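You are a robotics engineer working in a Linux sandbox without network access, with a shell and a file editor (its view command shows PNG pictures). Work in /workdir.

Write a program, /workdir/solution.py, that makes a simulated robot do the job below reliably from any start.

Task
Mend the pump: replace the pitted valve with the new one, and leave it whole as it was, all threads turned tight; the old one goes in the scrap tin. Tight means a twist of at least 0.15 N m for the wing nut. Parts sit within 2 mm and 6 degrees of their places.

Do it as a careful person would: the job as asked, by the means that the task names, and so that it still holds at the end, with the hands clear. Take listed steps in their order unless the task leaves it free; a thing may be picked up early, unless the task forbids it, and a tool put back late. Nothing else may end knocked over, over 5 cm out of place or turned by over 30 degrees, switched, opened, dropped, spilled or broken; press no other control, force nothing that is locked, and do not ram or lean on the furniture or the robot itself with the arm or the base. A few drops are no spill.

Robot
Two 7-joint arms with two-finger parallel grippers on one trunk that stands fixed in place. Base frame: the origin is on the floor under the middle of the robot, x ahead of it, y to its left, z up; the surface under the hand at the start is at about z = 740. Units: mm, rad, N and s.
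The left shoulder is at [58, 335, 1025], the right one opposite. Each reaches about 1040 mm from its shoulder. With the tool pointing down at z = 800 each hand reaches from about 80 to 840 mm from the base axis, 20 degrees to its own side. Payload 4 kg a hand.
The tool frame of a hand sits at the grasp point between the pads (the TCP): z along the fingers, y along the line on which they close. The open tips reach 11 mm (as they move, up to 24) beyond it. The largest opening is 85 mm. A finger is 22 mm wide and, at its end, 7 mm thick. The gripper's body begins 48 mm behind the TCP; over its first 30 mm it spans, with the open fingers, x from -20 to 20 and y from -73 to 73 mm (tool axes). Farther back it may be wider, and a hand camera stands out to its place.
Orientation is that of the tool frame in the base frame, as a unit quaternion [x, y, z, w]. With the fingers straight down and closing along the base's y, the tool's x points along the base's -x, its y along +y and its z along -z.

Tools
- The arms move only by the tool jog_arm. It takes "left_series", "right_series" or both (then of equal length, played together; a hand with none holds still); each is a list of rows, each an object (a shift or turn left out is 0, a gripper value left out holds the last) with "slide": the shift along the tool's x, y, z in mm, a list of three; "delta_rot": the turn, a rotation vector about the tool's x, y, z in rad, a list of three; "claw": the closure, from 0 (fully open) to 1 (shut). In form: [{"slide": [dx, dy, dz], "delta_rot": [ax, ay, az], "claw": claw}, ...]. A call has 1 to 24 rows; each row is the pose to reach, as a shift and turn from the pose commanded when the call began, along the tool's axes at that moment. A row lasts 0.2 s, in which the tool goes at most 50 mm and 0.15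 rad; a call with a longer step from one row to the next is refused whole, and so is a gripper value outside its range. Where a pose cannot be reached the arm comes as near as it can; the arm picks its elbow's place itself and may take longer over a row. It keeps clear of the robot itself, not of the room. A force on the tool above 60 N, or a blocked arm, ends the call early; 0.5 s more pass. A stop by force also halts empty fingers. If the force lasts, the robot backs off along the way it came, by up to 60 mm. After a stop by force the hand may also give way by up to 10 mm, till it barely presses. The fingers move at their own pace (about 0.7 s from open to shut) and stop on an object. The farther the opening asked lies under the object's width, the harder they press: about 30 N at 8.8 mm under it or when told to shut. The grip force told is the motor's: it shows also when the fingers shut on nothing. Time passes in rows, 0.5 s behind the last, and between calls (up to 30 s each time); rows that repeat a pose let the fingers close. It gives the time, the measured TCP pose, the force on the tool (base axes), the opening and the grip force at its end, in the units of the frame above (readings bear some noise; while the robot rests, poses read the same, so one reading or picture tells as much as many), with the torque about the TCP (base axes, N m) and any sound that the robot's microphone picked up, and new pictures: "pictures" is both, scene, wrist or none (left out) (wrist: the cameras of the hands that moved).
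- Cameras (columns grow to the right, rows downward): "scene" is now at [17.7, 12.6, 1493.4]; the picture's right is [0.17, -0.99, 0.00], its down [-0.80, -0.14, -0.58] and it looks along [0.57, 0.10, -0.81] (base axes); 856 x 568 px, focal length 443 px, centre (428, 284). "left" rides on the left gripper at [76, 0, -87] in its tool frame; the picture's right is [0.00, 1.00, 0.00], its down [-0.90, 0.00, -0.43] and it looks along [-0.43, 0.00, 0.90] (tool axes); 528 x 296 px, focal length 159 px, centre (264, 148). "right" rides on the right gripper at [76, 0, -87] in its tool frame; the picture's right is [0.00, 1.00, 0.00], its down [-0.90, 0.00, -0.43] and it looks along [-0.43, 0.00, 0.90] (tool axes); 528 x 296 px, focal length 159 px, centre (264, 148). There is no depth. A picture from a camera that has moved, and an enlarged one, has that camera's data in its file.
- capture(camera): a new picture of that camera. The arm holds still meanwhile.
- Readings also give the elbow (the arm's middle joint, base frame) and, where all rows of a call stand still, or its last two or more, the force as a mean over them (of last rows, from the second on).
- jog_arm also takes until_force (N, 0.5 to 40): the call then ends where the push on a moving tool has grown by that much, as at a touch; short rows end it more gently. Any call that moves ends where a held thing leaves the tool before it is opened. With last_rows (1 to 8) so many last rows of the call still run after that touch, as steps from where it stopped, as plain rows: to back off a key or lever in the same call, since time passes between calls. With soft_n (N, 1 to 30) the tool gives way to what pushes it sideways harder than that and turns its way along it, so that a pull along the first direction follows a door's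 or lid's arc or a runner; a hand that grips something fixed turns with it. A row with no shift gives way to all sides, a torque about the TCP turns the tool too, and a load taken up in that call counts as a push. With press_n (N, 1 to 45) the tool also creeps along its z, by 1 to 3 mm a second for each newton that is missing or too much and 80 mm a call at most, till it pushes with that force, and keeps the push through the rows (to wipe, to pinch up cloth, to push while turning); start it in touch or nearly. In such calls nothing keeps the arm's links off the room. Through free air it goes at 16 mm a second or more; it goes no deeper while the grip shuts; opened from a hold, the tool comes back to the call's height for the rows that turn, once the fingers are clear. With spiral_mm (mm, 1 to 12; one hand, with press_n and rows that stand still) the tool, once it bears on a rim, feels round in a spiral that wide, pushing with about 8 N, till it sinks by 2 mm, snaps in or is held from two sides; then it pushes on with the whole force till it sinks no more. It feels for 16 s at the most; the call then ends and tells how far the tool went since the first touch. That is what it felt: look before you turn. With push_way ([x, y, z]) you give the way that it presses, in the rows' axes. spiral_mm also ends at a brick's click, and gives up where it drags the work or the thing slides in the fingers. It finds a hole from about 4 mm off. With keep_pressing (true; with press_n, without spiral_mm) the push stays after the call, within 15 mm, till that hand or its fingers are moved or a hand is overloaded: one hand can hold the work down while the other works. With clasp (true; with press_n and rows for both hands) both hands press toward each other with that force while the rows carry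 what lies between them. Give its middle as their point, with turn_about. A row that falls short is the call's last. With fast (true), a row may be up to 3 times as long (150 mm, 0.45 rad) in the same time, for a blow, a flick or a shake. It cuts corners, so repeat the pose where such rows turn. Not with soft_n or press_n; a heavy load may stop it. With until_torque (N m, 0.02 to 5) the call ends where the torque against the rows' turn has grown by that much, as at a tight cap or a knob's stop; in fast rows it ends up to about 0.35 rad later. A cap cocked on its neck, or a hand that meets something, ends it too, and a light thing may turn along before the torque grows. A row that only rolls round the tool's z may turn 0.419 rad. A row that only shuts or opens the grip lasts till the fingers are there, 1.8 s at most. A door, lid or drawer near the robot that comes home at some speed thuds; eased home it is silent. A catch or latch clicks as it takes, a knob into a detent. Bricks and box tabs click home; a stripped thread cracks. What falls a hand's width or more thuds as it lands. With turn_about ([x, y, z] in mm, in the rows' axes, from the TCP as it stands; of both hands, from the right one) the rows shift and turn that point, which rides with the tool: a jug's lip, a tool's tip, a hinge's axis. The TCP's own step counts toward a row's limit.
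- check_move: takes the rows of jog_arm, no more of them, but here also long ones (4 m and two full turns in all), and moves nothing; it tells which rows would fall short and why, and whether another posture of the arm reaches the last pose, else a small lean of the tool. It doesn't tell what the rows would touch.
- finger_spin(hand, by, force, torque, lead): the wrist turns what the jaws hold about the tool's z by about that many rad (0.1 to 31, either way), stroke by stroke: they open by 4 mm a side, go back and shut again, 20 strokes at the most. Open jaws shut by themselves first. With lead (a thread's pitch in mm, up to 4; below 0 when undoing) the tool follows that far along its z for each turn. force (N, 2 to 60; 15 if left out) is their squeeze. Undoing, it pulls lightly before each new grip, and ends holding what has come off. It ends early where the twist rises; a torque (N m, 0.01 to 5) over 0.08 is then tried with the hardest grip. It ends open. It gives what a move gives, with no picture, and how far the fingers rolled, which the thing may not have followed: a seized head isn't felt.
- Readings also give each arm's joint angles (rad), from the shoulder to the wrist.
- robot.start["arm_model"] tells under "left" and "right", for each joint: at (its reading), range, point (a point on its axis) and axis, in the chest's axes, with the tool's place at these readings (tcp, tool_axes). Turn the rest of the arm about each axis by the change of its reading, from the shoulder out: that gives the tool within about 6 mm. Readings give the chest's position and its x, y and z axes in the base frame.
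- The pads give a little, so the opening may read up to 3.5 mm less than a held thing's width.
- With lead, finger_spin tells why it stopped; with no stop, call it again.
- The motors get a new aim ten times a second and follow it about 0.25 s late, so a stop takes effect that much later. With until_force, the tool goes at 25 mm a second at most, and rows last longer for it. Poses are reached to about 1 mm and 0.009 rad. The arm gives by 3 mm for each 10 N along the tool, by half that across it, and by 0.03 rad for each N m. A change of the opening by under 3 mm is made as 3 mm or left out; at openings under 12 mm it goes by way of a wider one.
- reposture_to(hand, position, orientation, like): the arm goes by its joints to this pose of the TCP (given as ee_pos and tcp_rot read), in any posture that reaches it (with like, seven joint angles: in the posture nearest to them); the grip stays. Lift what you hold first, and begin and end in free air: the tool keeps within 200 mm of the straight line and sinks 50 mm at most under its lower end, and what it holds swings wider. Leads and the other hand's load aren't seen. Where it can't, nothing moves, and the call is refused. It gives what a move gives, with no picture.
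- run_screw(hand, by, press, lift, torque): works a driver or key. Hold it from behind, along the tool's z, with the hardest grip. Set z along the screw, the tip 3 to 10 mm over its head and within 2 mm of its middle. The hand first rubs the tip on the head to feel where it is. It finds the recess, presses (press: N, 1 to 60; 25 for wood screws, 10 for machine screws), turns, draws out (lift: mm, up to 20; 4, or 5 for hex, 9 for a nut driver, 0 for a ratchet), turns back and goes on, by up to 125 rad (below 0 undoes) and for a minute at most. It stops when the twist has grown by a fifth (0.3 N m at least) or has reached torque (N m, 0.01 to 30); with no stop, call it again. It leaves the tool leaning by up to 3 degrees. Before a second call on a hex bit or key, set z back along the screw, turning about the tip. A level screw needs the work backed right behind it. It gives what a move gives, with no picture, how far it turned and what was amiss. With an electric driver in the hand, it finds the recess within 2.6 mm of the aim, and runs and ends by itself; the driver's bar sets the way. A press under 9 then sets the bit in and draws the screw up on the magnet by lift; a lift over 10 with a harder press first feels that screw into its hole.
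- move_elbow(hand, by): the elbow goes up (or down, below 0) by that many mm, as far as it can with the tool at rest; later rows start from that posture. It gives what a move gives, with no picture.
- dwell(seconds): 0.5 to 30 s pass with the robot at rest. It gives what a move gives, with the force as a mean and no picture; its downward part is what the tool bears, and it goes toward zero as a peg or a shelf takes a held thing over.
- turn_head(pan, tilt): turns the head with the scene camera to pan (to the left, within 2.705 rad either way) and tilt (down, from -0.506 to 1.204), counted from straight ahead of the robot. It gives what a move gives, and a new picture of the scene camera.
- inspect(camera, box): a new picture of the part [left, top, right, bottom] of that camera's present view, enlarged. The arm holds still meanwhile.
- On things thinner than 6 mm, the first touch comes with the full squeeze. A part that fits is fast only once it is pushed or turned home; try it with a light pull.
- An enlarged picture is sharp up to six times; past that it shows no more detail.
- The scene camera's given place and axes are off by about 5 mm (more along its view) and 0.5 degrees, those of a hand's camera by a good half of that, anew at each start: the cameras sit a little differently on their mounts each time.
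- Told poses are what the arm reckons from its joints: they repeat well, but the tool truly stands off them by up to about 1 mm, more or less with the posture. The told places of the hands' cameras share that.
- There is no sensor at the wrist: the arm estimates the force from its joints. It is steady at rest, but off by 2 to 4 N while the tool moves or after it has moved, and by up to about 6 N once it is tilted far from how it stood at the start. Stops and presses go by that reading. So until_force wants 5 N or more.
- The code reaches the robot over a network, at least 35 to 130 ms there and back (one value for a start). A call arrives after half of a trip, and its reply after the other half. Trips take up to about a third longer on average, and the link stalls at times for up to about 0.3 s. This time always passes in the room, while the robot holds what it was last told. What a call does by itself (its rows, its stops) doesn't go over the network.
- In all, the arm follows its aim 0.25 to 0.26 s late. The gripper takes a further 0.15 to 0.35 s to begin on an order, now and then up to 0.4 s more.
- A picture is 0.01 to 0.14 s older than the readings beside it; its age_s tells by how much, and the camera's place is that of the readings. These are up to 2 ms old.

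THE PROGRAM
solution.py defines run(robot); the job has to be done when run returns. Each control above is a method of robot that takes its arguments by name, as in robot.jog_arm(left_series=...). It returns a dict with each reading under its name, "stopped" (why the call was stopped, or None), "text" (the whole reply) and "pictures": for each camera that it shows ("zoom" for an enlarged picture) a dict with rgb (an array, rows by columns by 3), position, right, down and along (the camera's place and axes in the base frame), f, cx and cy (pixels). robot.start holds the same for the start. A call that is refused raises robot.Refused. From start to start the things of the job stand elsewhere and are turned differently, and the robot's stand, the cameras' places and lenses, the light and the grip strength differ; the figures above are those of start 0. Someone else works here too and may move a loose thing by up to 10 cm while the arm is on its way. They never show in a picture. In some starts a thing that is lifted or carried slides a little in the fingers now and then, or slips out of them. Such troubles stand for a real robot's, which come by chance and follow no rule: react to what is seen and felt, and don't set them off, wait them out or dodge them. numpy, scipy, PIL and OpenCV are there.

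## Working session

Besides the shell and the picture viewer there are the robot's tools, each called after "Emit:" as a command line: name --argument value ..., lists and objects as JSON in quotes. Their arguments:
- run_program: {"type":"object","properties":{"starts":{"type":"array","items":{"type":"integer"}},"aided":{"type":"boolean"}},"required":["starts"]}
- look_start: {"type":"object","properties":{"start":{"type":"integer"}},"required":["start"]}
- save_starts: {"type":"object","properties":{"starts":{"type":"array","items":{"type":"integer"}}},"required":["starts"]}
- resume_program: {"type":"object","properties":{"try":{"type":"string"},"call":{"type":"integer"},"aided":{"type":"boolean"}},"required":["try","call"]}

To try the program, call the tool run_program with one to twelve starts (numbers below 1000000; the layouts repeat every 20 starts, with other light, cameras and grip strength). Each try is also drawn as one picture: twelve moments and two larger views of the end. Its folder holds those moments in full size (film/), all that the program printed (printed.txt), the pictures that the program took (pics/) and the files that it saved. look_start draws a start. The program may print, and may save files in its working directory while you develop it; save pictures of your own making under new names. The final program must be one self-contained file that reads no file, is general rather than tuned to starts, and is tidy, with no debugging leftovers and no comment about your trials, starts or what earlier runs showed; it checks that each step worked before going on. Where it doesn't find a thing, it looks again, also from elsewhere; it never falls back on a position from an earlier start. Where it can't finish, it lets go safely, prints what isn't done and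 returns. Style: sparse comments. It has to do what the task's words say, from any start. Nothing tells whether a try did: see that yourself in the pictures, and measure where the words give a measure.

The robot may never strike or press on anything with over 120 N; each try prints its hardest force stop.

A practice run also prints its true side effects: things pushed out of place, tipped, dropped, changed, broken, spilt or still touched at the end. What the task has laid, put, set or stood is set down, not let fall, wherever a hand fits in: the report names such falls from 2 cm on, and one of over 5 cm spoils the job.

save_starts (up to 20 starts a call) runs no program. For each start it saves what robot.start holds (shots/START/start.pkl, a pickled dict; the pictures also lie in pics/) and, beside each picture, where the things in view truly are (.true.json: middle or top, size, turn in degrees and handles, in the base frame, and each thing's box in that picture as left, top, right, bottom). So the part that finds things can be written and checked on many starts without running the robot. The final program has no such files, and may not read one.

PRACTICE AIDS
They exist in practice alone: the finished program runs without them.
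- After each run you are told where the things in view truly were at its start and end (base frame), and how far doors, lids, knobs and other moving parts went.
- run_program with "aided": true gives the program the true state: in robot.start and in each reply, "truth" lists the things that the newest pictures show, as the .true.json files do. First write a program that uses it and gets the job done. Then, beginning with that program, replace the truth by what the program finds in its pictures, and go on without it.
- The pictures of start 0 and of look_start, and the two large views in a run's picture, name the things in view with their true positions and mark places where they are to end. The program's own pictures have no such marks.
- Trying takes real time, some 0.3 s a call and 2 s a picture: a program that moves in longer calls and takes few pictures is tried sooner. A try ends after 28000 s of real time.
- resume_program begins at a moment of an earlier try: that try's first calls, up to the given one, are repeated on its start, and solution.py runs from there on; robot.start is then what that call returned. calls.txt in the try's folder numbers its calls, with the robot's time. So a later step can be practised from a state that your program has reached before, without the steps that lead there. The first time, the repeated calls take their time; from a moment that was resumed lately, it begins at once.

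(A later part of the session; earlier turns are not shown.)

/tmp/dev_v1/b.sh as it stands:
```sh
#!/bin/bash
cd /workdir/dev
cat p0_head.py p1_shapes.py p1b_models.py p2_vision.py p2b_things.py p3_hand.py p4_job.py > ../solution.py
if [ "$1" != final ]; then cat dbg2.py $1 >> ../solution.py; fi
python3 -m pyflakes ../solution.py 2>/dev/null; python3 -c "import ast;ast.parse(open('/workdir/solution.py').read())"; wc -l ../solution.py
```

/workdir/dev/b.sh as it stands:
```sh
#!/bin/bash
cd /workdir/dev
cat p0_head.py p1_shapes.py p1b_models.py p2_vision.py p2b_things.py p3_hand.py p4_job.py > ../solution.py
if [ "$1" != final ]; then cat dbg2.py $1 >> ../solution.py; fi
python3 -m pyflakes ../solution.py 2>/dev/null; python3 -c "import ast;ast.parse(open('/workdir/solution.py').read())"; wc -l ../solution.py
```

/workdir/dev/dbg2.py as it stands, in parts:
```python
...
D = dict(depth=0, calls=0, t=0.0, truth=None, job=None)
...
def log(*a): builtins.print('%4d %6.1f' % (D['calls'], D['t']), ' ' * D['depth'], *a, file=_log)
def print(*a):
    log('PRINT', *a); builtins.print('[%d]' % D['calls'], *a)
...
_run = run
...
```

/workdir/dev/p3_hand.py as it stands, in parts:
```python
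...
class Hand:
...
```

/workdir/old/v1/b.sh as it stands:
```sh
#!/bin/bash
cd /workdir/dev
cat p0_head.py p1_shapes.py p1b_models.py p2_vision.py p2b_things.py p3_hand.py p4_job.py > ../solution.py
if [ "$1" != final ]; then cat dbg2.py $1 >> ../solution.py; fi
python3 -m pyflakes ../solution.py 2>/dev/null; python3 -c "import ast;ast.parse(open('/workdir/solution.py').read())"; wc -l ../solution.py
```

Emit:
run_program --starts '[7,6,48,44,61,62,63,79,70,76,73,72]' --aided true

```text
start 7: the program ran to its end; ended at 829 s after 417 calls; force stops 0; side effects: none; picture: runs/028_start7/film.png
truly, at the start (base frame, mm): new valve middle [553.0, 71.0, 767.0], turned -105.0 degrees; air vessel middle [565.0, -100.0, 838.0], turned -90.0 degrees; clamp bar middle [565.0, -100.0, 864.0], turned -90.0 degrees; wing nut middle [565.0, -60.0, 879.0], turned -90.0 degrees; wing nut middle [565.0, -140.0, 879.0], turned -90.0 degrees; pump tin top [575.0, -239.0, 759.0], turned 7.0 degrees; safety valve middle [505.0, 215.0, 769.0], turned -90.0 degrees; grease cup middle [425.0, 215.0, 758.0], turned -90.0 degrees; engine lamp middle [503.0, 285.0, 773.0], turned -90.0 degrees; grease cup middle [425.0, 285.0, 758.0], turned -90.0 degrees; whistle middle [505.0, 350.0, 777.0], turned -90.0 degrees; feed pump middle [595.0, -100.0, 817.0], turned -90.0 degrees; engine lamp middle [423.0, 350.0, 773.0], turned -90.0 degrees; pump kit board middle [560.0, -100.0, 758.0], turned -90.0 degrees; scrap tin middle [575.0, -239.0, 766.0], turned 7.0 degrees; carrying block middle [620.0, 295.0, 752.0], turned -90.0 degrees
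truly, at the end (base frame, mm): new valve middle [565.0, -99.0, 816.0], turned 34.0 degrees; air vessel middle [565.0, -99.0, 838.0], turned -93.0 degrees; clamp bar middle [565.0, -99.0, 864.0], turned -90.0 degrees; wing nut middle [565.0, -60.0, 879.0], turned -36.0 degrees; wing nut middle [565.0, -140.0, 879.0], turned -39.0 degrees; pitted valve middle [577.0, -239.0, 777.0], turned 0.0 degrees; pump tin top [575.0, -239.0, 759.0], turned 6.0 degrees; whistle middle [505.0, 350.0, 777.0], turned -90.0 degrees; wooden tray middle [520.0, -520.0, 754.0], turned -90.0 degrees; engine lamp middle [423.0, 350.0, 773.0], turned -90.0 degrees; engine lamp middle [503.0, 285.0, 773.0], turned -90.0 degrees; grease cup middle [425.0, 285.0, 758.0], turned -90.0 degrees; carrying block middle [620.0, 295.0, 752.0], turned -90.0 degrees; scrap tin middle [575.0, -239.0, 766.0], turned 6.0 degrees; safety valve middle [505.0, 215.0, 769.0], turned -90.0 degrees; grease cup middle [425.0, 215.0, 758.0], turned -90.0 degrees
[417] The pump is mended.

start 6: the program ran to its end; ended at 848 s after 436 calls; force stops 0; side effects: none; picture: runs/028_start6/film.png
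truly, at the start (base frame, mm): new valve middle [619.0, 282.0, 754.0], turned 70.0 degrees; air vessel middle [515.0, 0.0, 838.0], turned -90.0 degrees; clamp bar middle [515.0, 0.0, 864.0], turned -90.0 degrees; wing nut middle [515.0, 40.0, 879.0], turned -90.0 degrees; wing nut middle [515.0, -40.0, 879.0], turned -90.0 degrees; pump tin top [580.0, -175.0, 759.0], turned -90.0 degrees; safety valve middle [455.0, 315.0, 769.0], turned -90.0 degrees; grease cup middle [375.0, 315.0, 758.0], turned -90.0 degrees; engine lamp middle [453.0, 385.0, 773.0], turned -90.0 degrees; grease cup middle [375.0, 385.0, 758.0], turned -90.0 degrees; scrap tin middle [580.0, -175.0, 766.0], turned -90.0 degrees; whistle middle [455.0, 450.0, 777.0], turned -90.0 degrees; engine lamp middle [373.0, 450.0, 773.0], turned -90.0 degrees; feed pump middle [545.0, 0.0, 817.0], turned -90.0 degrees; carrying block middle [570.0, 395.0, 752.0], turned -90.0 degrees
truly, at the end (base frame, mm): new valve middle [516.0, 0.0, 816.0], turned 173.0 degrees; air vessel middle [515.0, 0.0, 838.0], turned -92.0 degrees; clamp bar middle [516.0, 0.0, 864.0], turned -90.0 degrees; wing nut middle [516.0, 40.0, 879.0], turned 69.0 degrees; wing nut middle [515.0, -40.0, 879.0], turned -101.0 degrees; pitted valve middle [579.0, -175.0, 777.0], turned 0.0 degrees; pump tin top [580.0, -175.0, 759.0], turned -90.0 degrees; whistle middle [455.0, 450.0, 777.0], turned -90.0 degrees; engine lamp middle [453.0, 385.0, 773.0], turned -90.0 degrees; engine lamp middle [373.0, 450.0, 773.0], turned -90.0 degrees; wooden tray middle [470.0, -420.0, 754.0], turned -90.0 degrees; carrying block middle [570.0, 397.0, 752.0], turned -90.0 degrees; grease cup middle [375.0, 385.0, 758.0], turned -90.0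 degrees; safety valve middle [455.0, 315.0, 769.0], turned -90.0 degrees; grease cup middle [375.0, 315.0, 758.0], turned -90.0 degrees; duster middle [723.0, -410.0, 753.0], its own corners [[613.0, -308.0, 745.0], [623.0, -522.0, 741.0], [830.0, -538.0, 741.0], [834.0, -285.0, 741.0]], 37% lying open
[436] The pump is mended.

start 48: the program ran to its end; ended at 869 s after 409 calls; force stops 0; side effects: none; picture: runs/028_start48/film.png
truly, at the start (base frame, mm): new valve middle [580.0, 60.0, 773.0], turned 158.0 degrees; air vessel middle [665.0, 50.0, 838.0], turned -90.0 degrees; clamp bar middle [665.0, 50.0, 864.0], turned -90.0 degrees; wing nut middle [665.0, 90.0, 879.0], turned -90.0 degrees; wing nut middle [665.0, 10.0, 879.0], turned -90.0 degrees; pump tin top [730.0, -125.0, 759.0], turned -90.0 degrees; wooden tray middle [620.0, -370.0, 754.0], turned -90.0 degrees
truly, at the end (base frame, mm): new valve middle [665.0, 49.0, 816.0], turned -112.0 degrees; air vessel middle [665.0, 50.0, 838.0], turned -92.0 degrees; clamp bar middle [665.0, 50.0, 864.0], turned -90.0 degrees; wing nut middle [665.0, 90.0, 879.0], turned 95.0 degrees; wing nut middle [665.0, 10.0, 879.0], turned 84.0 degrees; pitted valve middle [730.0, -125.0, 777.0], turned 9.0 degrees; pump tin top [730.0, -125.0, 759.0], turned -90.0 degrees; engine lamp middle [523.0, 500.0, 773.0], turned -90.0 degrees; grease cup middle [525.0, 435.0, 758.0], turned -90.0 degrees; whistle middle [605.0, 500.0, 777.0], turned -90.0 degrees; grease cup middle [525.0, 365.0, 758.0], turned -90.0 degrees; engine lamp middle [603.0, 435.0, 773.0], turned -90.0 degrees; safety valve middle [605.0, 365.0, 769.0], turned -90.0 degrees; wooden tray middle [620.0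, -370.0, 754.0], turned -90.0 degrees; carrying block middle [720.0, 445.0, 752.0], turned -90.0 degrees
[409] The pump is mended.

start 44: the program ran to its end; ended at 830 s after 387 calls; force stops 0; side effects: none; picture: runs/028_start44/film.png
truly, at the start (base frame, mm): new valve middle [600.0, 58.0, 773.0], turned -125.0 degrees; air vessel middle [665.0, -50.0, 838.0], turned -90.0 degrees; clamp bar middle [665.0, -50.0, 864.0], turned -90.0 degrees; wing nut middle [665.0, -10.0, 879.0], turned -90.0 degrees; wing nut middle [665.0, -90.0, 879.0], turned -90.0 degrees; pump tin top [730.0, -225.0, 759.0], turned -90.0 degrees; grease cup middle [525.0, 265.0, 758.0], turned -90.0 degrees; safety valve middle [605.0, 265.0, 769.0], turned -90.0 degrees; grease cup middle [525.0, 335.0, 758.0], turned -90.0 degrees; engine lamp middle [603.0, 335.0, 773.0], turned -90.0 degrees; engine lamp middle [523.0, 400.0, 773.0], turned -90.0 degrees; whistle middle [605.0, 400.0, 777.0], turned -90.0 degrees; feed pump middle [695.0, -50.0, 817.0], turned -90.0 degrees; pump kit board middle [660.0, -50.0, 758.0], turned -90.0 degrees
truly, at the end (base frame, mm): new valve middle [666.0, -48.0, 816.0], turned -124.0 degrees; air vessel middle [665.0, -48.0, 838.0], turned -87.0 degrees; clamp bar middle [665.0, -48.0, 864.0], turned -90.0 degrees; wing nut middle [666.0, -8.0, 879.0], turned -29.0 degrees; wing nut middle [665.0, -88.0, 879.0], turned -30.0 degrees; pitted valve middle [729.0, -224.0, 777.0], turned 0.0 degrees; pump tin top [730.0, -224.0, 759.0], turned -90.0 degrees; engine lamp middle [523.0, 400.0, 773.0], turned -90.0 degrees; whistle middle [605.0, 400.0, 777.0], turned -90.0 degrees; grease cup middle [525.0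, 335.0, 758.0], turned -90.0 degrees; wooden tray middle [620.0, -470.0, 754.0], turned -90.0 degrees; engine lamp middle [603.0, 335.0, 773.0], turned -90.0 degrees; grease cup middle [525.0, 265.0, 758.0], turned -90.0 degrees; safety valve middle [605.0, 265.0, 769.0], turned -90.0 degrees; carrying block middle [720.0, 345.0, 752.0], turned -90.0 degrees; scrap tin middle [730.0, -224.0, 766.0], turned -90.0 degrees
[387] The pump is mended.

start 61: the program ran to its end; ended at 833 s after 397 calls; force stops 0; side effects: none; picture: runs/028_start61/film.png
truly, at the start (base frame, mm): new valve middle [565.0, 121.0, 773.0], turned 31.0 degrees; air vessel middle [515.0, 0.0, 838.0], turned -90.0 degrees; clamp bar middle [515.0, 0.0, 864.0], turned -90.0 degrees; wing nut middle [515.0, 40.0, 879.0], turned -90.0 degrees; wing nut middle [515.0, -40.0, 879.0], turned -90.0 degrees; pump tin top [580.0, -175.0, 759.0], turned -90.0 degrees; scrap tin middle [580.0, -175.0, 766.0], turned -90.0 degrees; wooden tray middle [470.0, -420.0, 754.0], turned -90.0 degrees; safety valve middle [455.0, 315.0, 769.0], turned -90.0 degrees; feed pump middle [545.0, 0.0, 817.0], turned -90.0 degrees; grease cup middle [375.0, 315.0, 758.0], turned -90.0 degrees; pump kit board middle [510.0, 0.0, 758.0], turned -90.0 degrees; engine lamp middle [453.0, 385.0, 773.0], turned -90.0 degrees; grease cup middle [375.0, 385.0, 758.0], turned -90.0 degrees
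truly, at the end (base frame, mm): new valve middle [516.0, -1.0, 816.0], turned 18.0 degrees; air vessel middle [515.0, -1.0, 838.0], turned -97.0 degrees; clamp bar middle [515.0, -1.0, 864.0], turned -90.0 degrees; wing nut middle [515.0, 39.0, 879.0], turned 141.0 degrees; wing nut middle [515.0, -41.0, 879.0], turned 86.0 degrees; pitted valve middle [580.0, -174.0, 777.0], turned 0.0 degrees; pump tin top [580.0, -175.0, 759.0], turned -90.0 degrees; whistle middle [455.0, 450.0, 777.0], turned -90.0 degrees; engine lamp middle [453.0, 385.0, 773.0], turned -90.0 degrees; engine lamp middle [373.0, 450.0, 773.0], turned -90.0 degrees; wooden tray middle [470.0, -420.0, 754.0], turned -90.0 degrees; carrying block middle [570.0, 395.0, 752.0], turned -90.0 degrees; grease cup middle [375.0, 385.0, 758.0], turned -90.0 degrees; safety valve middle [455.0, 315.0, 769.0], turned -90.0 degrees; grease cup middle [375.0, 315.0, 758.0], turned -90.0 degrees; duster middle [723.0, -410.0, 753.0], its own corners [[613.0, -308.0, 745.0], [622.0, -523.0, 741.0], [830.0, -538.0, 741.0], [834.0, -285.0, 741.0]], 37% lying open
[397] The pump is mended.

start 62: the program ran to its end; ended at 818 s after 391 calls; force stops 0; side effects: none; picture: runs/028_start62/film.png
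truly, at the start (base frame, mm): new valve middle [449.0, 229.0, 773.0], turned 159.0 degrees; air vessel middle [465.0, 0.0, 838.0], turned -90.0 degrees; clamp bar middle [465.0, 0.0, 864.0], turned -90.0 degrees; wing nut middle [465.0, 40.0, 879.0], turned -90.0 degrees; wing nut middle [465.0, -40.0, 879.0], turned -90.0 degrees; pump tin top [530.0, -175.0, 759.0], turned -90.0 degrees; scrap tin middle [530.0, -175.0, 766.0], turned -90.0 degrees; feed pump middle [495.0, 0.0, 817.0], turned -90.0 degrees; safety valve middle [405.0, 315.0, 769.0], turned -90.0 degrees; pump kit board middle [460.0, 0.0, 758.0], turned -90.0 degrees; grease cup middle [325.0, 315.0, 758.0], turned -90.0 degrees; engine lamp middle [403.0, 385.0, 773.0], turned -90.0 degrees; grease cup middle [325.0, 385.0, 758.0], turned -90.0 degrees; wooden tray middle [420.0, -420.0, 754.0], turned -90.0 degrees; whistle middle [405.0, 450.0, 777.0], turned -90.0 degrees; carrying block middle [520.0, 395.0, 752.0], turned -90.0 degrees
truly, at the end (base frame, mm): new valve middle [465.0, -1.0, 816.0], turned 157.0 degrees; air vessel middle [465.0, 0.0, 838.0], turned -98.0 degrees; clamp bar middle [465.0, -1.0, 864.0], turned -90.0 degrees; wing nut middle [465.0, 40.0, 879.0], turned 88.0 degrees; wing nut middle [465.0, -40.0, 879.0], turned 150.0 degrees; pitted valve middle [530.0, -176.0, 777.0], turned 0.0 degrees; pump tin top [530.0, -175.0, 759.0], turned -90.0 degrees; whistle middle [405.0, 450.0, 777.0], turned -90.0 degrees; engine lamp middle [403.0, 385.0, 773.0], turned -90.0 degrees; carrying block middle [520.0, 395.0, 752.0], turned -90.0 degrees; wooden tray middle [420.0, -420.0, 754.0], turned -90.0 degrees; engine lamp middle [323.0, 450.0, 773.0], turned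 -90.0 degrees; safety valve middle [405.0, 315.0, 769.0], turned -90.0 degrees; grease cup middle [325.0, 385.0, 758.0], turned -90.0 degrees; duster middle [673.0, -410.0, 753.0], its own corners [[563.0, -308.0, 745.0], [572.0, -523.0, 741.0], [780.0, -538.0, 741.0], [784.0, -285.0, 741.0]], 37% lying open; grease cup middle [325.0, 315.0, 758.0], turned -90.0 degrees
[391] The pump is mended.

start 63: the program ran to its end; ended at 836 s after 407 calls; force stops 0; side effects: none; picture: runs/028_start63/film.png
truly, at the start (base frame, mm): new valve middle [584.0, 55.0, 773.0], turned -68.0 degrees; air vessel middle [465.0, -100.0, 838.0], turned -90.0 degrees; clamp bar middle [465.0, -100.0, 864.0], turned -90.0 degrees; wing nut middle [465.0, -60.0, 879.0], turned -90.0 degrees; wing nut middle [465.0, -140.0, 879.0], turned -90.0 degrees; pump tin top [530.0, -275.0, 759.0], turned -90.0 degrees; feed pump middle [495.0, -100.0, 817.0], turned -90.0 degrees; pump kit board middle [460.0, -100.0, 758.0], turned -90.0 degrees; safety valve middle [405.0, 215.0, 769.0], turned -90.0 degrees; scrap tin middle [530.0, -275.0, 766.0], turned -90.0 degrees; carrying block middle [520.0, 295.0, 752.0], turned -90.0 degrees; engine lamp middle [403.0, 285.0, 773.0], turned -90.0 degrees; grease cup middle [325.0, 215.0, 758.0], turned -90.0 degrees; leaflet middle [811.0, -145.0, 873.0], turned -90.0 degrees
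truly, at the end (base frame, mm): new valve middle [467.0, -98.0, 816.0], turned 14.0 degrees; air vessel middle [466.0, -98.0, 838.0], turned -90.0 degrees; clamp bar middle [466.0, -98.0, 864.0], turned -91.0 degrees; wing nut middle [467.0, -58.0, 879.0], turned -37.0 degrees; wing nut middle [466.0, -138.0, 879.0], turned -35.0 degrees; pitted valve middle [530.0, -275.0, 777.0], turned 0.0 degrees; pump tin top [530.0, -275.0, 759.0], turned -90.0 degrees; wooden tray middle [420.0, -520.0, 754.0], turned -90.0 degrees; whistle middle [405.0, 350.0, 777.0], turned -90.0 degrees; engine lamp middle [323.0, 350.0, 773.0], turned -90.0 degrees; carrying block middle [520.0, 295.0, 752.0], turned -90.0 degrees; engine lamp middle [403.0, 285.0, 773.0], turned -90.0 degrees; scrap tin middle [530.0, -275.0, 766.0], turned -90.0 degrees; duster middle [673.0, -510.0, 753.0], its own corners [[563.0, -408.0, 745.0], [572.0, -623.0, 741.0], [780.0, -638.0, 741.0], [784.0, -385.0, 741.0]], 37% lying open; grease cup middle [325.0, 285.0, 758.0], turned -90.0 degrees; safety valve middle [405.0, 215.0, 769.0], turned -90.0 degrees
[328] Trouble: the fingers did not close on the right wing nut.
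[407] The pump is mended.

start 79: the program ran to its end; ended at 802 s after 397 calls; force stops 0; side effects: none; picture: runs/028_start79/film.png
truly, at the start (base frame, mm): new valve middle [481.0, 180.0, 773.0], turned -34.0 degrees; air vessel middle [515.0, 50.0, 838.0], turned -90.0 degrees; clamp bar middle [515.0, 50.0, 864.0], turned -90.0 degrees; wing nut middle [515.0, 90.0, 879.0], turned -90.0 degrees; wing nut middle [515.0, 10.0, 879.0], turned -90.0 degrees; pump tin top [580.0, -125.0, 759.0], turned -90.0 degrees; scrap tin middle [580.0, -125.0, 766.0], turned -90.0 degrees; wooden tray middle [470.0, -370.0, 754.0], turned -90.0 degrees; feed pump middle [545.0, 50.0, 817.0], turned -90.0 degrees; safety valve middle [455.0, 365.0, 769.0], turned -90.0 degrees; grease cup middle [375.0, 365.0, 758.0], turned -90.0 degrees; pump kit board middle [510.0, 50.0, 758.0], turned -90.0 degrees; engine lamp middle [453.0, 435.0, 773.0], turned -90.0 degrees; grease cup middle [375.0, 435.0, 758.0], turned -90.0 degrees
truly, at the end (base frame, mm): new valve middle [516.0, 49.0, 816.0], turned -29.0 degrees; air vessel middle [516.0, 49.0, 838.0], turned -84.0 degrees; clamp bar middle [516.0, 49.0, 864.0], turned -90.0 degrees; wing nut middle [516.0, 90.0, 879.0], turned 86.0 degrees; wing nut middle [516.0, 10.0, 879.0], turned 87.0 degrees; pitted valve middle [583.0, -123.0, 777.0], turned 0.0 degrees; pump tin top [580.0, -125.0, 759.0], turned -90.0 degrees; whistle middle [455.0, 500.0, 777.0], turned -90.0 degrees; engine lamp middle [453.0, 435.0, 773.0], turned -90.0 degrees; engine lamp middle [373.0, 500.0, 773.0], turned -90.0 degrees; safety valve middle [455.0, 365.0, 769.0], turned -90.0 degrees; grease cup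 middle [375.0, 435.0, 758.0], turned -90.0 degrees; carrying block middle [570.0, 445.0, 752.0], turned -90.0 degrees; wooden tray middle [470.0, -370.0, 754.0], turned -90.0 degrees; grease cup middle [375.0, 365.0, 758.0], turned -90.0 degrees; duster middle [723.0, -360.0, 753.0], its own corners [[613.0, -258.0, 745.0], [623.0, -472.0, 741.0], [830.0, -488.0, 741.0], [834.0, -235.0, 741.0]], 37% lying open
[397] The pump is mended.

start 70: the program ran to its end; ended at 818 s after 407 calls; force stops 0; side effects: none; picture: runs/028_start70/film.png
truly, at the start (base frame, mm): new valve middle [704.0, 148.0, 773.0], turned 76.0 degrees; air vessel middle [565.0, 50.0, 838.0], turned -90.0 degrees; clamp bar middle [565.0, 50.0, 864.0], turned -90.0 degrees; wing nut middle [565.0, 90.0, 879.0], turned -90.0 degrees; wing nut middle [565.0, 10.0, 879.0], turned -90.0 degrees; pump tin top [630.0, -125.0, 759.0], turned -90.0 degrees; grease cup middle [425.0, 365.0, 758.0], turned -90.0 degrees; safety valve middle [505.0, 365.0, 769.0], turned -90.0 degrees; scrap tin middle [630.0, -125.0, 766.0], turned -90.0 degrees; grease cup middle [425.0, 435.0, 758.0], turned -90.0 degrees; feed pump middle [595.0, 50.0, 817.0], turned -90.0 degrees; engine lamp middle [503.0, 435.0, 773.0], turned -90.0 degrees; pump kit board middle [560.0, 50.0, 758.0], turned -90.0 degrees; wooden tray middle [520.0, -370.0, 754.0], turned -90.0 degrees; engine lamp middle [423.0, 500.0, 773.0], turned -90.0 degrees; whistle middle [505.0, 500.0, 777.0], turned -90.0 degrees
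truly, at the end (base frame, mm): new valve middle [566.0, 49.0, 816.0], turned 163.0 degrees; air vessel middle [566.0, 49.0, 838.0], turned -96.0 degrees; clamp bar middle [566.0, 50.0, 864.0], turned -90.0 degrees; wing nut middle [566.0, 89.0, 879.0], turned 80.0 degrees; wing nut middle [566.0, 9.0, 879.0], turned 79.0 degrees; pitted valve middle [631.0, -123.0, 777.0], turned 1.0 degrees; pump tin top [630.0, -125.0, 759.0], turned -90.0 degrees; whistle middle [505.0, 500.0, 777.0], turned -90.0 degrees; engine lamp middle [503.0, 435.0, 773.0], turned -90.0 degrees; engine lamp middle [423.0, 500.0, 773.0], turned -90.0 degrees; grease cup middle [425.0, 435.0, 758.0], turned -90.0 degrees; safety valve middle [505.0, 365.0, 769.0], turned -90.0 degrees; grease cup middle [425.0, 365.0, 758.0], turned -90.0 degrees; wooden tray middle [520.0, -370.0, 754.0], turned -90.0 degrees; carrying block middle [620.0, 445.0, 752.0], turned -90.0 degrees; duster middle [773.0, -360.0, 753.0], its own corners [[663.0, -258.0, 745.0], [673.0, -472.0, 741.0], [880.0, -488.0, 741.0], [884.0, -235.0, 741.0]], 37% lying open
[407] The pump is mended.

start 76: the program ran to its end; ended at 892 s after 439 calls; force stops 0; side effects: none; picture: runs/028_start76/film.png
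truly, at the start (base frame, mm): new valve middle [587.0, 134.0, 767.0], turned -92.0 degrees; air vessel middle [465.0, -50.0, 838.0], turned -90.0 degrees; clamp bar middle [465.0, -50.0, 864.0], turned -90.0 degrees; wing nut middle [465.0, -10.0, 879.0], turned -90.0 degrees; wing nut middle [465.0, -90.0, 879.0], turned -90.0 degrees; pump tin top [530.0, -225.0, 759.0], turned -90.0 degrees; scrap tin middle [530.0, -225.0, 766.0], turned -90.0 degrees; feed pump middle [495.0, -50.0, 817.0], turned -90.0 degrees; pump kit board middle [460.0, -50.0, 758.0], turned -90.0 degrees; safety valve middle [405.0, 265.0, 769.0], turned -90.0 degrees; grease cup middle [325.0, 265.0, 758.0], turned -90.0 degrees
truly, at the end (base frame, mm): new valve middle [466.0, -50.0, 816.0], turned -168.0 degrees; air vessel middle [466.0, -50.0, 838.0], turned -103.0 degrees; clamp bar middle [466.0, -50.0, 864.0], turned -90.0 degrees; wing nut middle [466.0, -10.0, 879.0], turned -42.0 degrees; wing nut middle [465.0, -90.0, 879.0], turned 82.0 degrees; pitted valve middle [532.0, -226.0, 777.0], turned 9.0 degrees; pump tin top [530.0, -225.0, 759.0], turned -90.0 degrees; whistle middle [405.0, 400.0, 777.0], turned -90.0 degrees; wooden tray middle [420.0, -470.0, 754.0], turned -90.0 degrees; engine lamp middle [403.0, 335.0, 773.0], turned -90.0 degrees; carrying block middle [520.0, 345.0, 752.0], turned -90.0 degrees; engine lamp middle [323.0, 400.0, 773.0], turned -90.0 degrees; duster middle [673.0, -460.0, 753.0], its own corners [[563.0, -358.0, 745.0], [573.0, -572.0, 741.0], [780.0, -588.0, 741.0], [784.0, -335.0, 741.0]], 37% lying open; grease cup middle [325.0, 335.0, 758.0], turned -90.0 degrees; safety valve middle [405.0, 265.0, 769.0], turned -90.0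 degrees; scrap tin middle [530.0, -225.0, 766.0], turned -90.0 degrees
[439] The pump is mended.

start 73: the program ran to its end; ended at 804 s after 382 calls; force stops 0; side effects: none; picture: runs/028_start73/film.png
truly, at the start (base frame, mm): new valve middle [618.0, 229.0, 761.0], turned 150.0 degrees; air vessel middle [465.0, 50.0, 838.0], turned -90.0 degrees; clamp bar middle [465.0, 50.0, 864.0], turned -90.0 degrees; wing nut middle [465.0, 90.0, 879.0], turned -90.0 degrees; wing nut middle [465.0, 10.0, 879.0], turned -90.0 degrees; pump tin top [530.0, -125.0, 759.0], turned -90.0 degrees; scrap tin middle [530.0, -125.0, 766.0], turned -90.0 degrees; safety valve middle [405.0, 365.0, 769.0], turned -90.0 degrees; feed pump middle [495.0, 50.0, 817.0], turned -90.0 degrees; engine lamp middle [403.0, 435.0, 773.0], turned -90.0 degrees; pump kit board middle [460.0, 50.0, 758.0], turned -90.0 degrees; grease cup middle [325.0, 365.0, 758.0], turned -90.0 degrees; carrying block middle [520.0, 445.0, 752.0], turned -90.0 degrees; whistle middle [405.0, 500.0, 777.0], turned -90.0 degrees; grease cup middle [325.0, 435.0, 758.0], turned -90.0 degrees; engine lamp middle [323.0, 500.0, 773.0], turned -90.0 degrees
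truly, at the end (base frame, mm): new valve middle [466.0, 49.0, 816.0], turned -119.0 degrees; air vessel middle [466.0, 49.0, 838.0], turned -86.0 degrees; clamp bar middle [467.0, 49.0, 864.0], turned -90.0 degrees; wing nut middle [466.0, 89.0, 879.0], turned 83.0 degrees; wing nut middle [466.0, 9.0, 879.0], turned 99.0 degrees; pitted valve middle [532.0, -124.0, 777.0], turned 1.0 degrees; pump tin top [530.0, -126.0, 759.0], turned -90.0 degrees; whistle middle [405.0, 500.0, 777.0], turned -90.0 degrees; engine lamp middle [403.0, 435.0, 773.0], turned -90.0 degrees; carrying block middle [520.0, 445.0, 752.0], turned -90.0 degrees; safety valve middle [405.0, 365.0, 769.0], turned -90.0 degrees; wooden tray middle [420.0, -370.0, 754.0], turned -90.0 degrees; engine lamp middle [323.0, 500.0, 773.0], turned -90.0 degrees; grease cup middle [325.0, 435.0, 758.0], turned -90.0 degrees; grease cup middle [325.0, 365.0, 758.0], turned -90.0 degrees; duster middle [673.0, -360.0, 753.0], its own corners [[563.0, -258.0, 745.0], [572.0, -473.0, 741.0], [780.0, -488.0, 741.0], [784.0, -235.0, 741.0]], 37% lying open
[382] The pump is mended.

start 72: the program ran to its end; ended at 793 s after 391 calls; force stops 0; side effects: none; picture: runs/028_start72/film.png
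truly, at the start (base frame, mm): new valve middle [373.0, 47.0, 773.0], turned 49.0 degrees; air vessel middle [465.0, 50.0, 838.0], turned -90.0 degrees; clamp bar middle [465.0, 50.0, 864.0], turned -90.0 degrees; wing nut middle [465.0, 90.0, 879.0], turned -90.0 degrees; wing nut middle [465.0, 10.0, 879.0], turned -90.0 degrees; pump tin top [530.0, -125.0, 759.0], turned -90.0 degrees; safety valve middle [405.0, 365.0, 769.0], turned -90.0 degrees; grease cup middle [325.0, 365.0, 758.0], turned -90.0 degrees; engine lamp middle [403.0, 435.0, 773.0], turned -90.0 degrees; feed pump middle [495.0, 50.0, 817.0], turned -90.0 degrees; grease cup middle [325.0, 435.0, 758.0], turned -90.0 degrees; scrap tin middle [530.0, -125.0, 766.0], turned -90.0 degrees
truly, at the end (base frame, mm): new valve middle [466.0, 50.0, 816.0], turned 93.0 degrees; air vessel middle [466.0, 50.0, 838.0], turned -90.0 degrees; clamp bar middle [466.0, 49.0, 864.0], turned -90.0 degrees; wing nut middle [466.0, 90.0, 879.0], turned -98.0 degrees; wing nut middle [466.0, 10.0, 879.0], turned 89.0 degrees; pitted valve middle [530.0, -123.0, 777.0], turned 0.0 degrees; pump tin top [530.0, -125.0, 759.0], turned -90.0 degrees; whistle middle [405.0, 500.0, 777.0], turned -90.0 degrees; engine lamp middle [403.0, 435.0, 773.0], turned -90.0 degrees; carrying block middle [520.0, 445.0, 752.0], turned -90.0 degrees; safety valve middle [405.0, 365.0, 769.0], turned -90.0 degrees; wooden tray middle [420.0, -370.0, 754.0], turned -90.0 degrees; engine lamp middle [323.0, 500.0, 773.0], turned -90.0 degrees; grease cup middle [325.0, 435.0, 758.0], turned -90.0 degrees; grease cup middle [325.0, 365.0, 758.0], turned -90.0 degrees; duster middle [673.0, -360.0, 753.0], its own corners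 [[563.0, -258.0, 745.0], [573.0, -472.0, 741.0], [780.0, -488.0, 741.0], [784.0, -235.0, 741.0]], 37% lying open
[391] The pump is mended.
```

```bash
cd /workdir; awk '$1>=305 && $1<=345' runs/028_start63/log.txt | cut -c1-230
```

```text
 305  613.5    . r 1 [466.7 -59.3 895.7] y-4.02 w 16.1 F [3.1, 0.0, 1.4] M 0.64 q 0.1 0.7 -0.9 1.6 0.6 1.1 -2.0 e1340 
 306  614.3    . r 1 [466.7 -59.3 895.7] y-4.05 w 16.1 F [1.3, 0.7, -0.2] M 0.77 q 0.1 0.7 -0.8 1.6 0.6 1.1 -2.0 e1341 
 307  615.1    . r 1 [466.7 -59.3 895.7] y-4.10 w 16.1 F [3.2, -0.2, 1.0] M 0.57 q 0.1 0.7 -0.8 1.6 0.6 1.1 -2.0 e1341 
 308  615.9    . r 1 [466.7 -59.3 895.6] y-4.13 w 16.1 F [1.7, 1.0, 1.5] M 0.8 q 0.1 0.7 -0.8 1.6 0.6 1.1 -2.1 e1343 
 309  616.7    . r 1 [466.7 -59.2 895.6] y-4.17 w 16.1 F [2.6, 1.8, 1.3] M 0.55 q 0.1 0.7 -0.8 1.6 0.6 1.1 -2.1 e1344 
 310  617.5    . r 1 [466.7 -59.2 895.6] y-4.21 w 16.1 F [3.0, 0.0, 0.2] M 0.57 q 0.1 0.7 -0.8 1.6 0.6 1.1 -2.1 e1342 
 311  618.3    . r 1 [466.7 -59.2 895.6] y-4.25 w 16.1 F [1.5, -1.1, 1.8] M 1.0 q 0.1 0.7 -0.8 1.6 0.6 1.1 -2.2 e1343 
 312  619.1    . r 1 [466.7 -59.2 895.6] y-4.29 w 16.1 F [0.9, -1.0, 0.7] M 1.11 q 0.1 0.7 -0.8 1.6 0.5 1.1 -2.2 e1346 
 312  619.1    -> True
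 313  620.5   . r 1 [466.8 -59.3 895.7] y-4.31 w 44.0 F [1.9, 0.3, 1.5] M 0.21 q 0.1 0.7 -0.8 1.6 0.5 1.1 -2.2 e1346 
 314  621.5   . r 2 [466.6 -59.2 939.8] y-4.31 w 44.0 F [0.6, 1.2, -0.3] M 0.26 q 0.1 0.7 -0.8 1.5 0.5 1.2 -2.2 e1361 
 315  623.3   . r move_elbow [466.6 -59.2 940.5] y-4.31 w 44.0 F [1.4, -0.9, 1.2] M 0.24 q 0.4 0.5 -0.3 1.5 0.2 1.1 -1.9 e1385  right hand out of reach, approached as far as the arm can: row 1
 315  623.3   see_nut right left wing nut
 316  628.3    . r 22 [466.6 -60.4 940. ] y-1.58 w 44.0 F [2.2, 0.8, 0.6] M 0.1 q 0.0 0.7 -1.0 1.5 0.6 1.3 0.5 e1342 
 317  629.1    . r 1 [466.6 -59.3 930.8] y-1.57 w 44.0 F [0.7, 0.0, 0.7] M 0.24 q 0.0 0.7 -1.0 1.5 0.6 1.2 0.5 e1337 
 318  629.1   * nut undone -0.22 err [-0.3 -0.2  0.2] tyaw -37.0 ttilt 0
 318  629.1  screw_on right wing nut
 318  629.1   start_thread right wing nut
 318  629.1    bring right wing nut pump 185
 318  629.1     take right wing nut [466.7 -99.8 940.5]
 318  629.1      visit right wing nut [466.7 -99.8 940.5]
 319  630.6       . r 1 [466.7 -59.9 940.7] y-1.57 w 44.0 F [0.4, 1.4, -1.0] M 0.17 q 0.0 0.7 -1.0 1.5 0.6 1.3 0.5 e1342 
 320  632.7       . r move_elbow [466.8 -59.5 940.5] y-1.57 w 44.0 F [1.9, 0.1, 2.4] M -0.09 q 0.4 0.5 -0.4 1.5 0.2 1.1 0.8 e1384  right hand out of reach, approached as far as the arm can: row 1
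 321  635.9       . r 13 [537.1   3.4 939.6] y0.01 w 56.1 F [0.3, -1.4, -0.9] M 0.3 q 0.3 0.8 -0.7 1.1 0.5 1.4 2.2 e1308 
 321  635.9       see right right wing nut 15
 322  635.9        * follow right wing nut 0.72 [537.2   3.3 754.9] h-1.50 t0.0 err [-0.8 -0.7 -0.2] tyaw -86.0 ttilt 0 cpu 0.1
 322  635.9        -> True
 322  635.9      close_on right right wing nut
 322  635.9       best_pick right right wing nut
 322  635.9        -> ([537.2   3.3 781.4] -1.50 0 15.90 31.90 True)
 323  639.3       . r 12 [537.8   3.6 940.1] y-1.51 w 31.9 F [0.5, -0.4, -0.1] M 0.32 q 0.4 0.8 -0.4 1.1 0.3 1.3 0.9 e1330 
 324  640.5       . r 3 [537.4   3.7 840.1] y-1.50 w 31.9 F [1.8, -0.6, 0.2] M 0.22 q 0.4 0.9 -0.3 1.3 0.3 1.1 0.8 e1300 
 324  640.5       see right right wing nut
 325  640.5        * follow right wing nut 0.74 [533.9   3.7 755.3] h-1.51 t0.0 err [31.9 -2.3  0.2] tyaw -81.0 ttilt 0 cpu 0.1
 325  640.5        -> True
 325  640.5       best_pick right right wing nut
 325  640.5        -> ([533.9   3.7 781.8] -1.51 0 15.90 31.90 True)
 326  641.6       . r 1 [533.3   3.3 839.6] y-1.50 w 31.9 F [1.1, -0.6, 0.2] M 0.25 q 0.4 0.9 -0.3 1.3 0.3 1.1 0.8 e1302 
 327  644.6       . r 12 [533.7   3.2 780.8] y-1.50 w 31.9 F [-0.3, -2.0, 1.4] M 0.21 q 0.5 0.9 -0.3 1.3 0.3 0.9 0.8 e1275 
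 328  646.0       . r 1 [533.7   3.2 781.1] y-1.50 w 0.0 F [-0.3, -2.0, 1.5] M 0.21 q 0.5 0.9 -0.3 1.3 0.3 0.9 0.8 e1275 
 328  646.0  PRINT Trouble: the fingers did not close on the right wing nut.
 328  646.0  recover
 329  647.2   . r 1 [533.7   3.2 781.1] y-1.50 w 16.1 F [-0.3, -2.0, 1.4] M 0.22 q 0.5 0.9 -0.3 1.3 0.3 0.9 0.8 e1275 
 330  649.2   . r 6 [533.6   3.3 806.6] y-1.50 w 16.1 F [2.9, 0.2, -0.3] M 0.04 q 0.4 0.9 -0.3 1.3 0.3 1.0 0.8 e1287 
 331  650.6   . r 4 [533.6   2.8 940.2] y-1.50 w 16.1 F [1.3, 2.2, -0.9] M 0.33 q 0.4 0.8 -0.4 1.1 0.3 1.3 0.9 e1333 
 331  650.6  screw_on right wing nut
 331  650.6   start_thread right wing nut
 331  650.6    bring right wing nut pump 185
 331  650.6     take right wing nut [466.7 -99.8 940.5]
 331  650.6      visit right wing nut [466.7 -99.8 940.5]
 332  653.6       . r 12 [534.2   3.8 940.4] y0.00 w 56.1 F [1.5, -0.9, 0.8] M 0.17 q 0.3 0.8 -0.7 1.1 0.5 1.4 2.2 e1312 
 332  653.6       see right right wing nut 15
 333  653.6        * follow right wing nut 0.00 [534.3   3.4 755.3] h-1.50 t0.0 err [  67.3   62.4 -113.7] tyaw -37.0 ttilt 0 cpu 0.1
 333  653.6        * match right wing nut 0.00 [0. 0. 0.] h0.00 t0.0 err [-437.  -10. -755.] tyaw -76.0 ttilt 0 cpu 1.0
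 333  653.6        -> False
 333  653.6       find right wing nut
 333  653.6        changes right wing nut
 334  658.9         . r 13 [ 479.5 -469.8  999.9] y-0.60 w 56.1 F [1.7, 0.8, 0.1] M 0.21 q -0.8 0.4 -0.6 1.6 0.3 1.2 2.6 e1408 
 335  658.9         -> ([433.4  13.2 755.3] h0.00 t0.0 [439.6 -99.6 755.3] h0.00 t0.0 [ 466.6 -139.8  869.5] h1.57 t0.0)
 335  658.9        follow_up right wing nut [433.4  13.2 755.3] h0.00 t0.0
 336  662.1         . l 12 [433.   13.3 939.2] y-0.00 w 56.7 F [0.5, 0.9, 0.9] M -0.04 q 0.5 0.5 -0.3 1.5 0.2 1.1 2.3 e1385 
 337  662.1         * follow right wing nut 0.38 [438.8  10.6 754.9] h-0.00 t0.0 err [ 1.8  0.6 -0.2] tyaw -76.0 ttilt 0 cpu 0.1
 337  662.1         * match right wing nut 0.72 [438.7  10.6 755. ] h1.82 t0.0 err [ 1.7  0.6 -0.1] tyaw -76.0 ttilt 0 cpu 6.7
 337  662.1         -> (0.72 [438.7  10.6 755. ] h1.82 t0.0)
 338  672.0       . l 12 [479.5 471.3 999.9] y0.60 w 56.7 F [0.9, 0.3, -1.0] M -0.14 q -0.3 0.4 -0.0 1.6 -0.0 1.2 2.9 e1419 
 339  675.2       . r 13 [439.3  11.4 939.3] y-0.00 w 56.1 F [0.1, -0.3, 0.5] M 0.21 q 0.3 0.7 -0.8 1.4 0.5 1.2 2.0 e1351 
 339  675.2       see right right wing nut 15
 340  675.2        * follow right wing nut 0.73 [436.8   9.5 755. ] h1.82 t0.0 err [-0.2 -0.5 -0.1] tyaw -76.0 ttilt 0 cpu 0.1
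 340  675.2        -> True
 340  675.2      close_on right right wing nut
 340  675.2       best_pick right right wing nut
 340  675.2        -> ([436.8   9.5 781.4] -1.32 0 15.90 31.90 True)
 341  679.1       . r 11 [436.8   8.5 940.8] y-1.32 w 31.9 F [2.1, 0.6, 0.2] M 0.2 q 0.5 0.6 -0.4 1.4 0.3 1.2 0.9 e1373 
 342  680.3       . r 3 [437.    9.1 841. ] y-1.32 w 31.9 F [0.8, 0.3, 1.4] M 0.21 q 0.5 0.7 -0.4 1.6 0.3 0.9 0.8 e1342 
 342  680.3       see right right wing nut
 343  680.3        * follow right wing nut 0.72 [437.2   9.2 755.1] h1.82 t0.0 err [ 0.2 -0.8  0. ] tyaw -76.0 ttilt 0 cpu 0.1
 343  680.3        -> True
 343  680.3       best_pick right right wing nut
 343  680.3        -> ([437.2   9.2 781.6] -1.32 0 15.90 31.90 True)
 344  681.5       . r 1 [436.9   9.1 841. ] y-1.32 w 31.9 F [0.7, 0.5, 1.5] M 0.18 q 0.5 0.7 -0.4 1.6 0.3 0.9 0.8 e1341 
 345  684.5       . r 12 [437.4   9.  781.6] y-1.32 w 31.9 F [0.1, 0.1, 1.6] M 0.17 q 0.5 0.8 -0.3 1.6 0.4 0.8 0.8 e1313 
```

View /workdir/runs/028_start63/film.png

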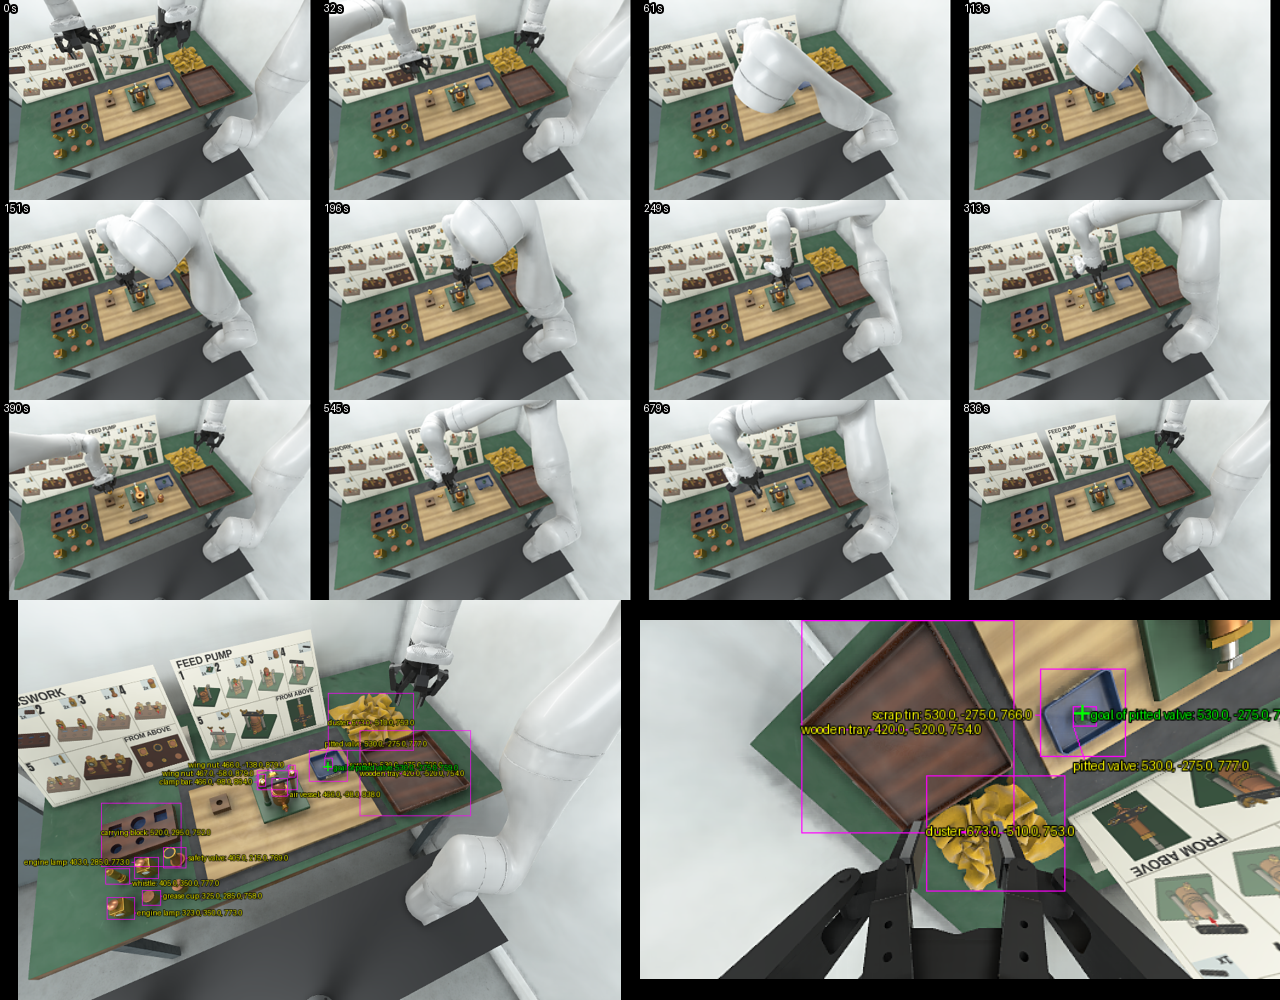

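```bash
cd /workdir/dev; cat > x6.py <<'E'
def experiment(robot):
    rng = np.random.default_rng(int(abs(sum(robot.start['left_ee_pos']) * 10 + sum(robot.start['right_ee_pos']) * 10)))
    plan = dict(n=0, wait=None, drops=set(rng.choice(13, 3, replace=False).tolist()))
    _clasp, _play = Hand.clasp, Hand.play
    def clasp(self, part, square):
        _clasp(self, part, square)
        plan['wait'] = int(rng.choice([0, 0, 1, 1, 2, 2, 3])) if plan['n'] in plan['drops'] else None
        plan['n'] += 1
    def play(self, rows, touching=False, **options):
        far = np.linalg.norm(rows[-1].get('slide', 0)) > 15
        if self.part and far and plan['wait'] is not None:
            plan['wait'] -= 1
            if plan['wait'] < 0:
                plan['wait'] = None
                part, self.part = self.part, None
                k = int(rng.integers(len(rows)))
                claw = 1 - min(self.width + 14, 85) / 85
                rows = rows[:k] + [{**r, 'claw': claw} for r in rows[k:k + 3]]
                _play(self, rows, True)
                _play(self, [{'claw': claw}] * 3, True)
                builtins.print('[%d] DROP' % D['calls'], part.name, self.at[:3, 3] - D['job'].middle)
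                log('DROP', part.name)
                self.part = part
                return _play(self, [{'claw': 1}], True)
        return _play(self, rows, touching, **options)
    Hand.clasp, Hand.play = clasp, play
    _run(robot)
E
./b.sh x6.py
```

```text
1679 ../solution.py
```

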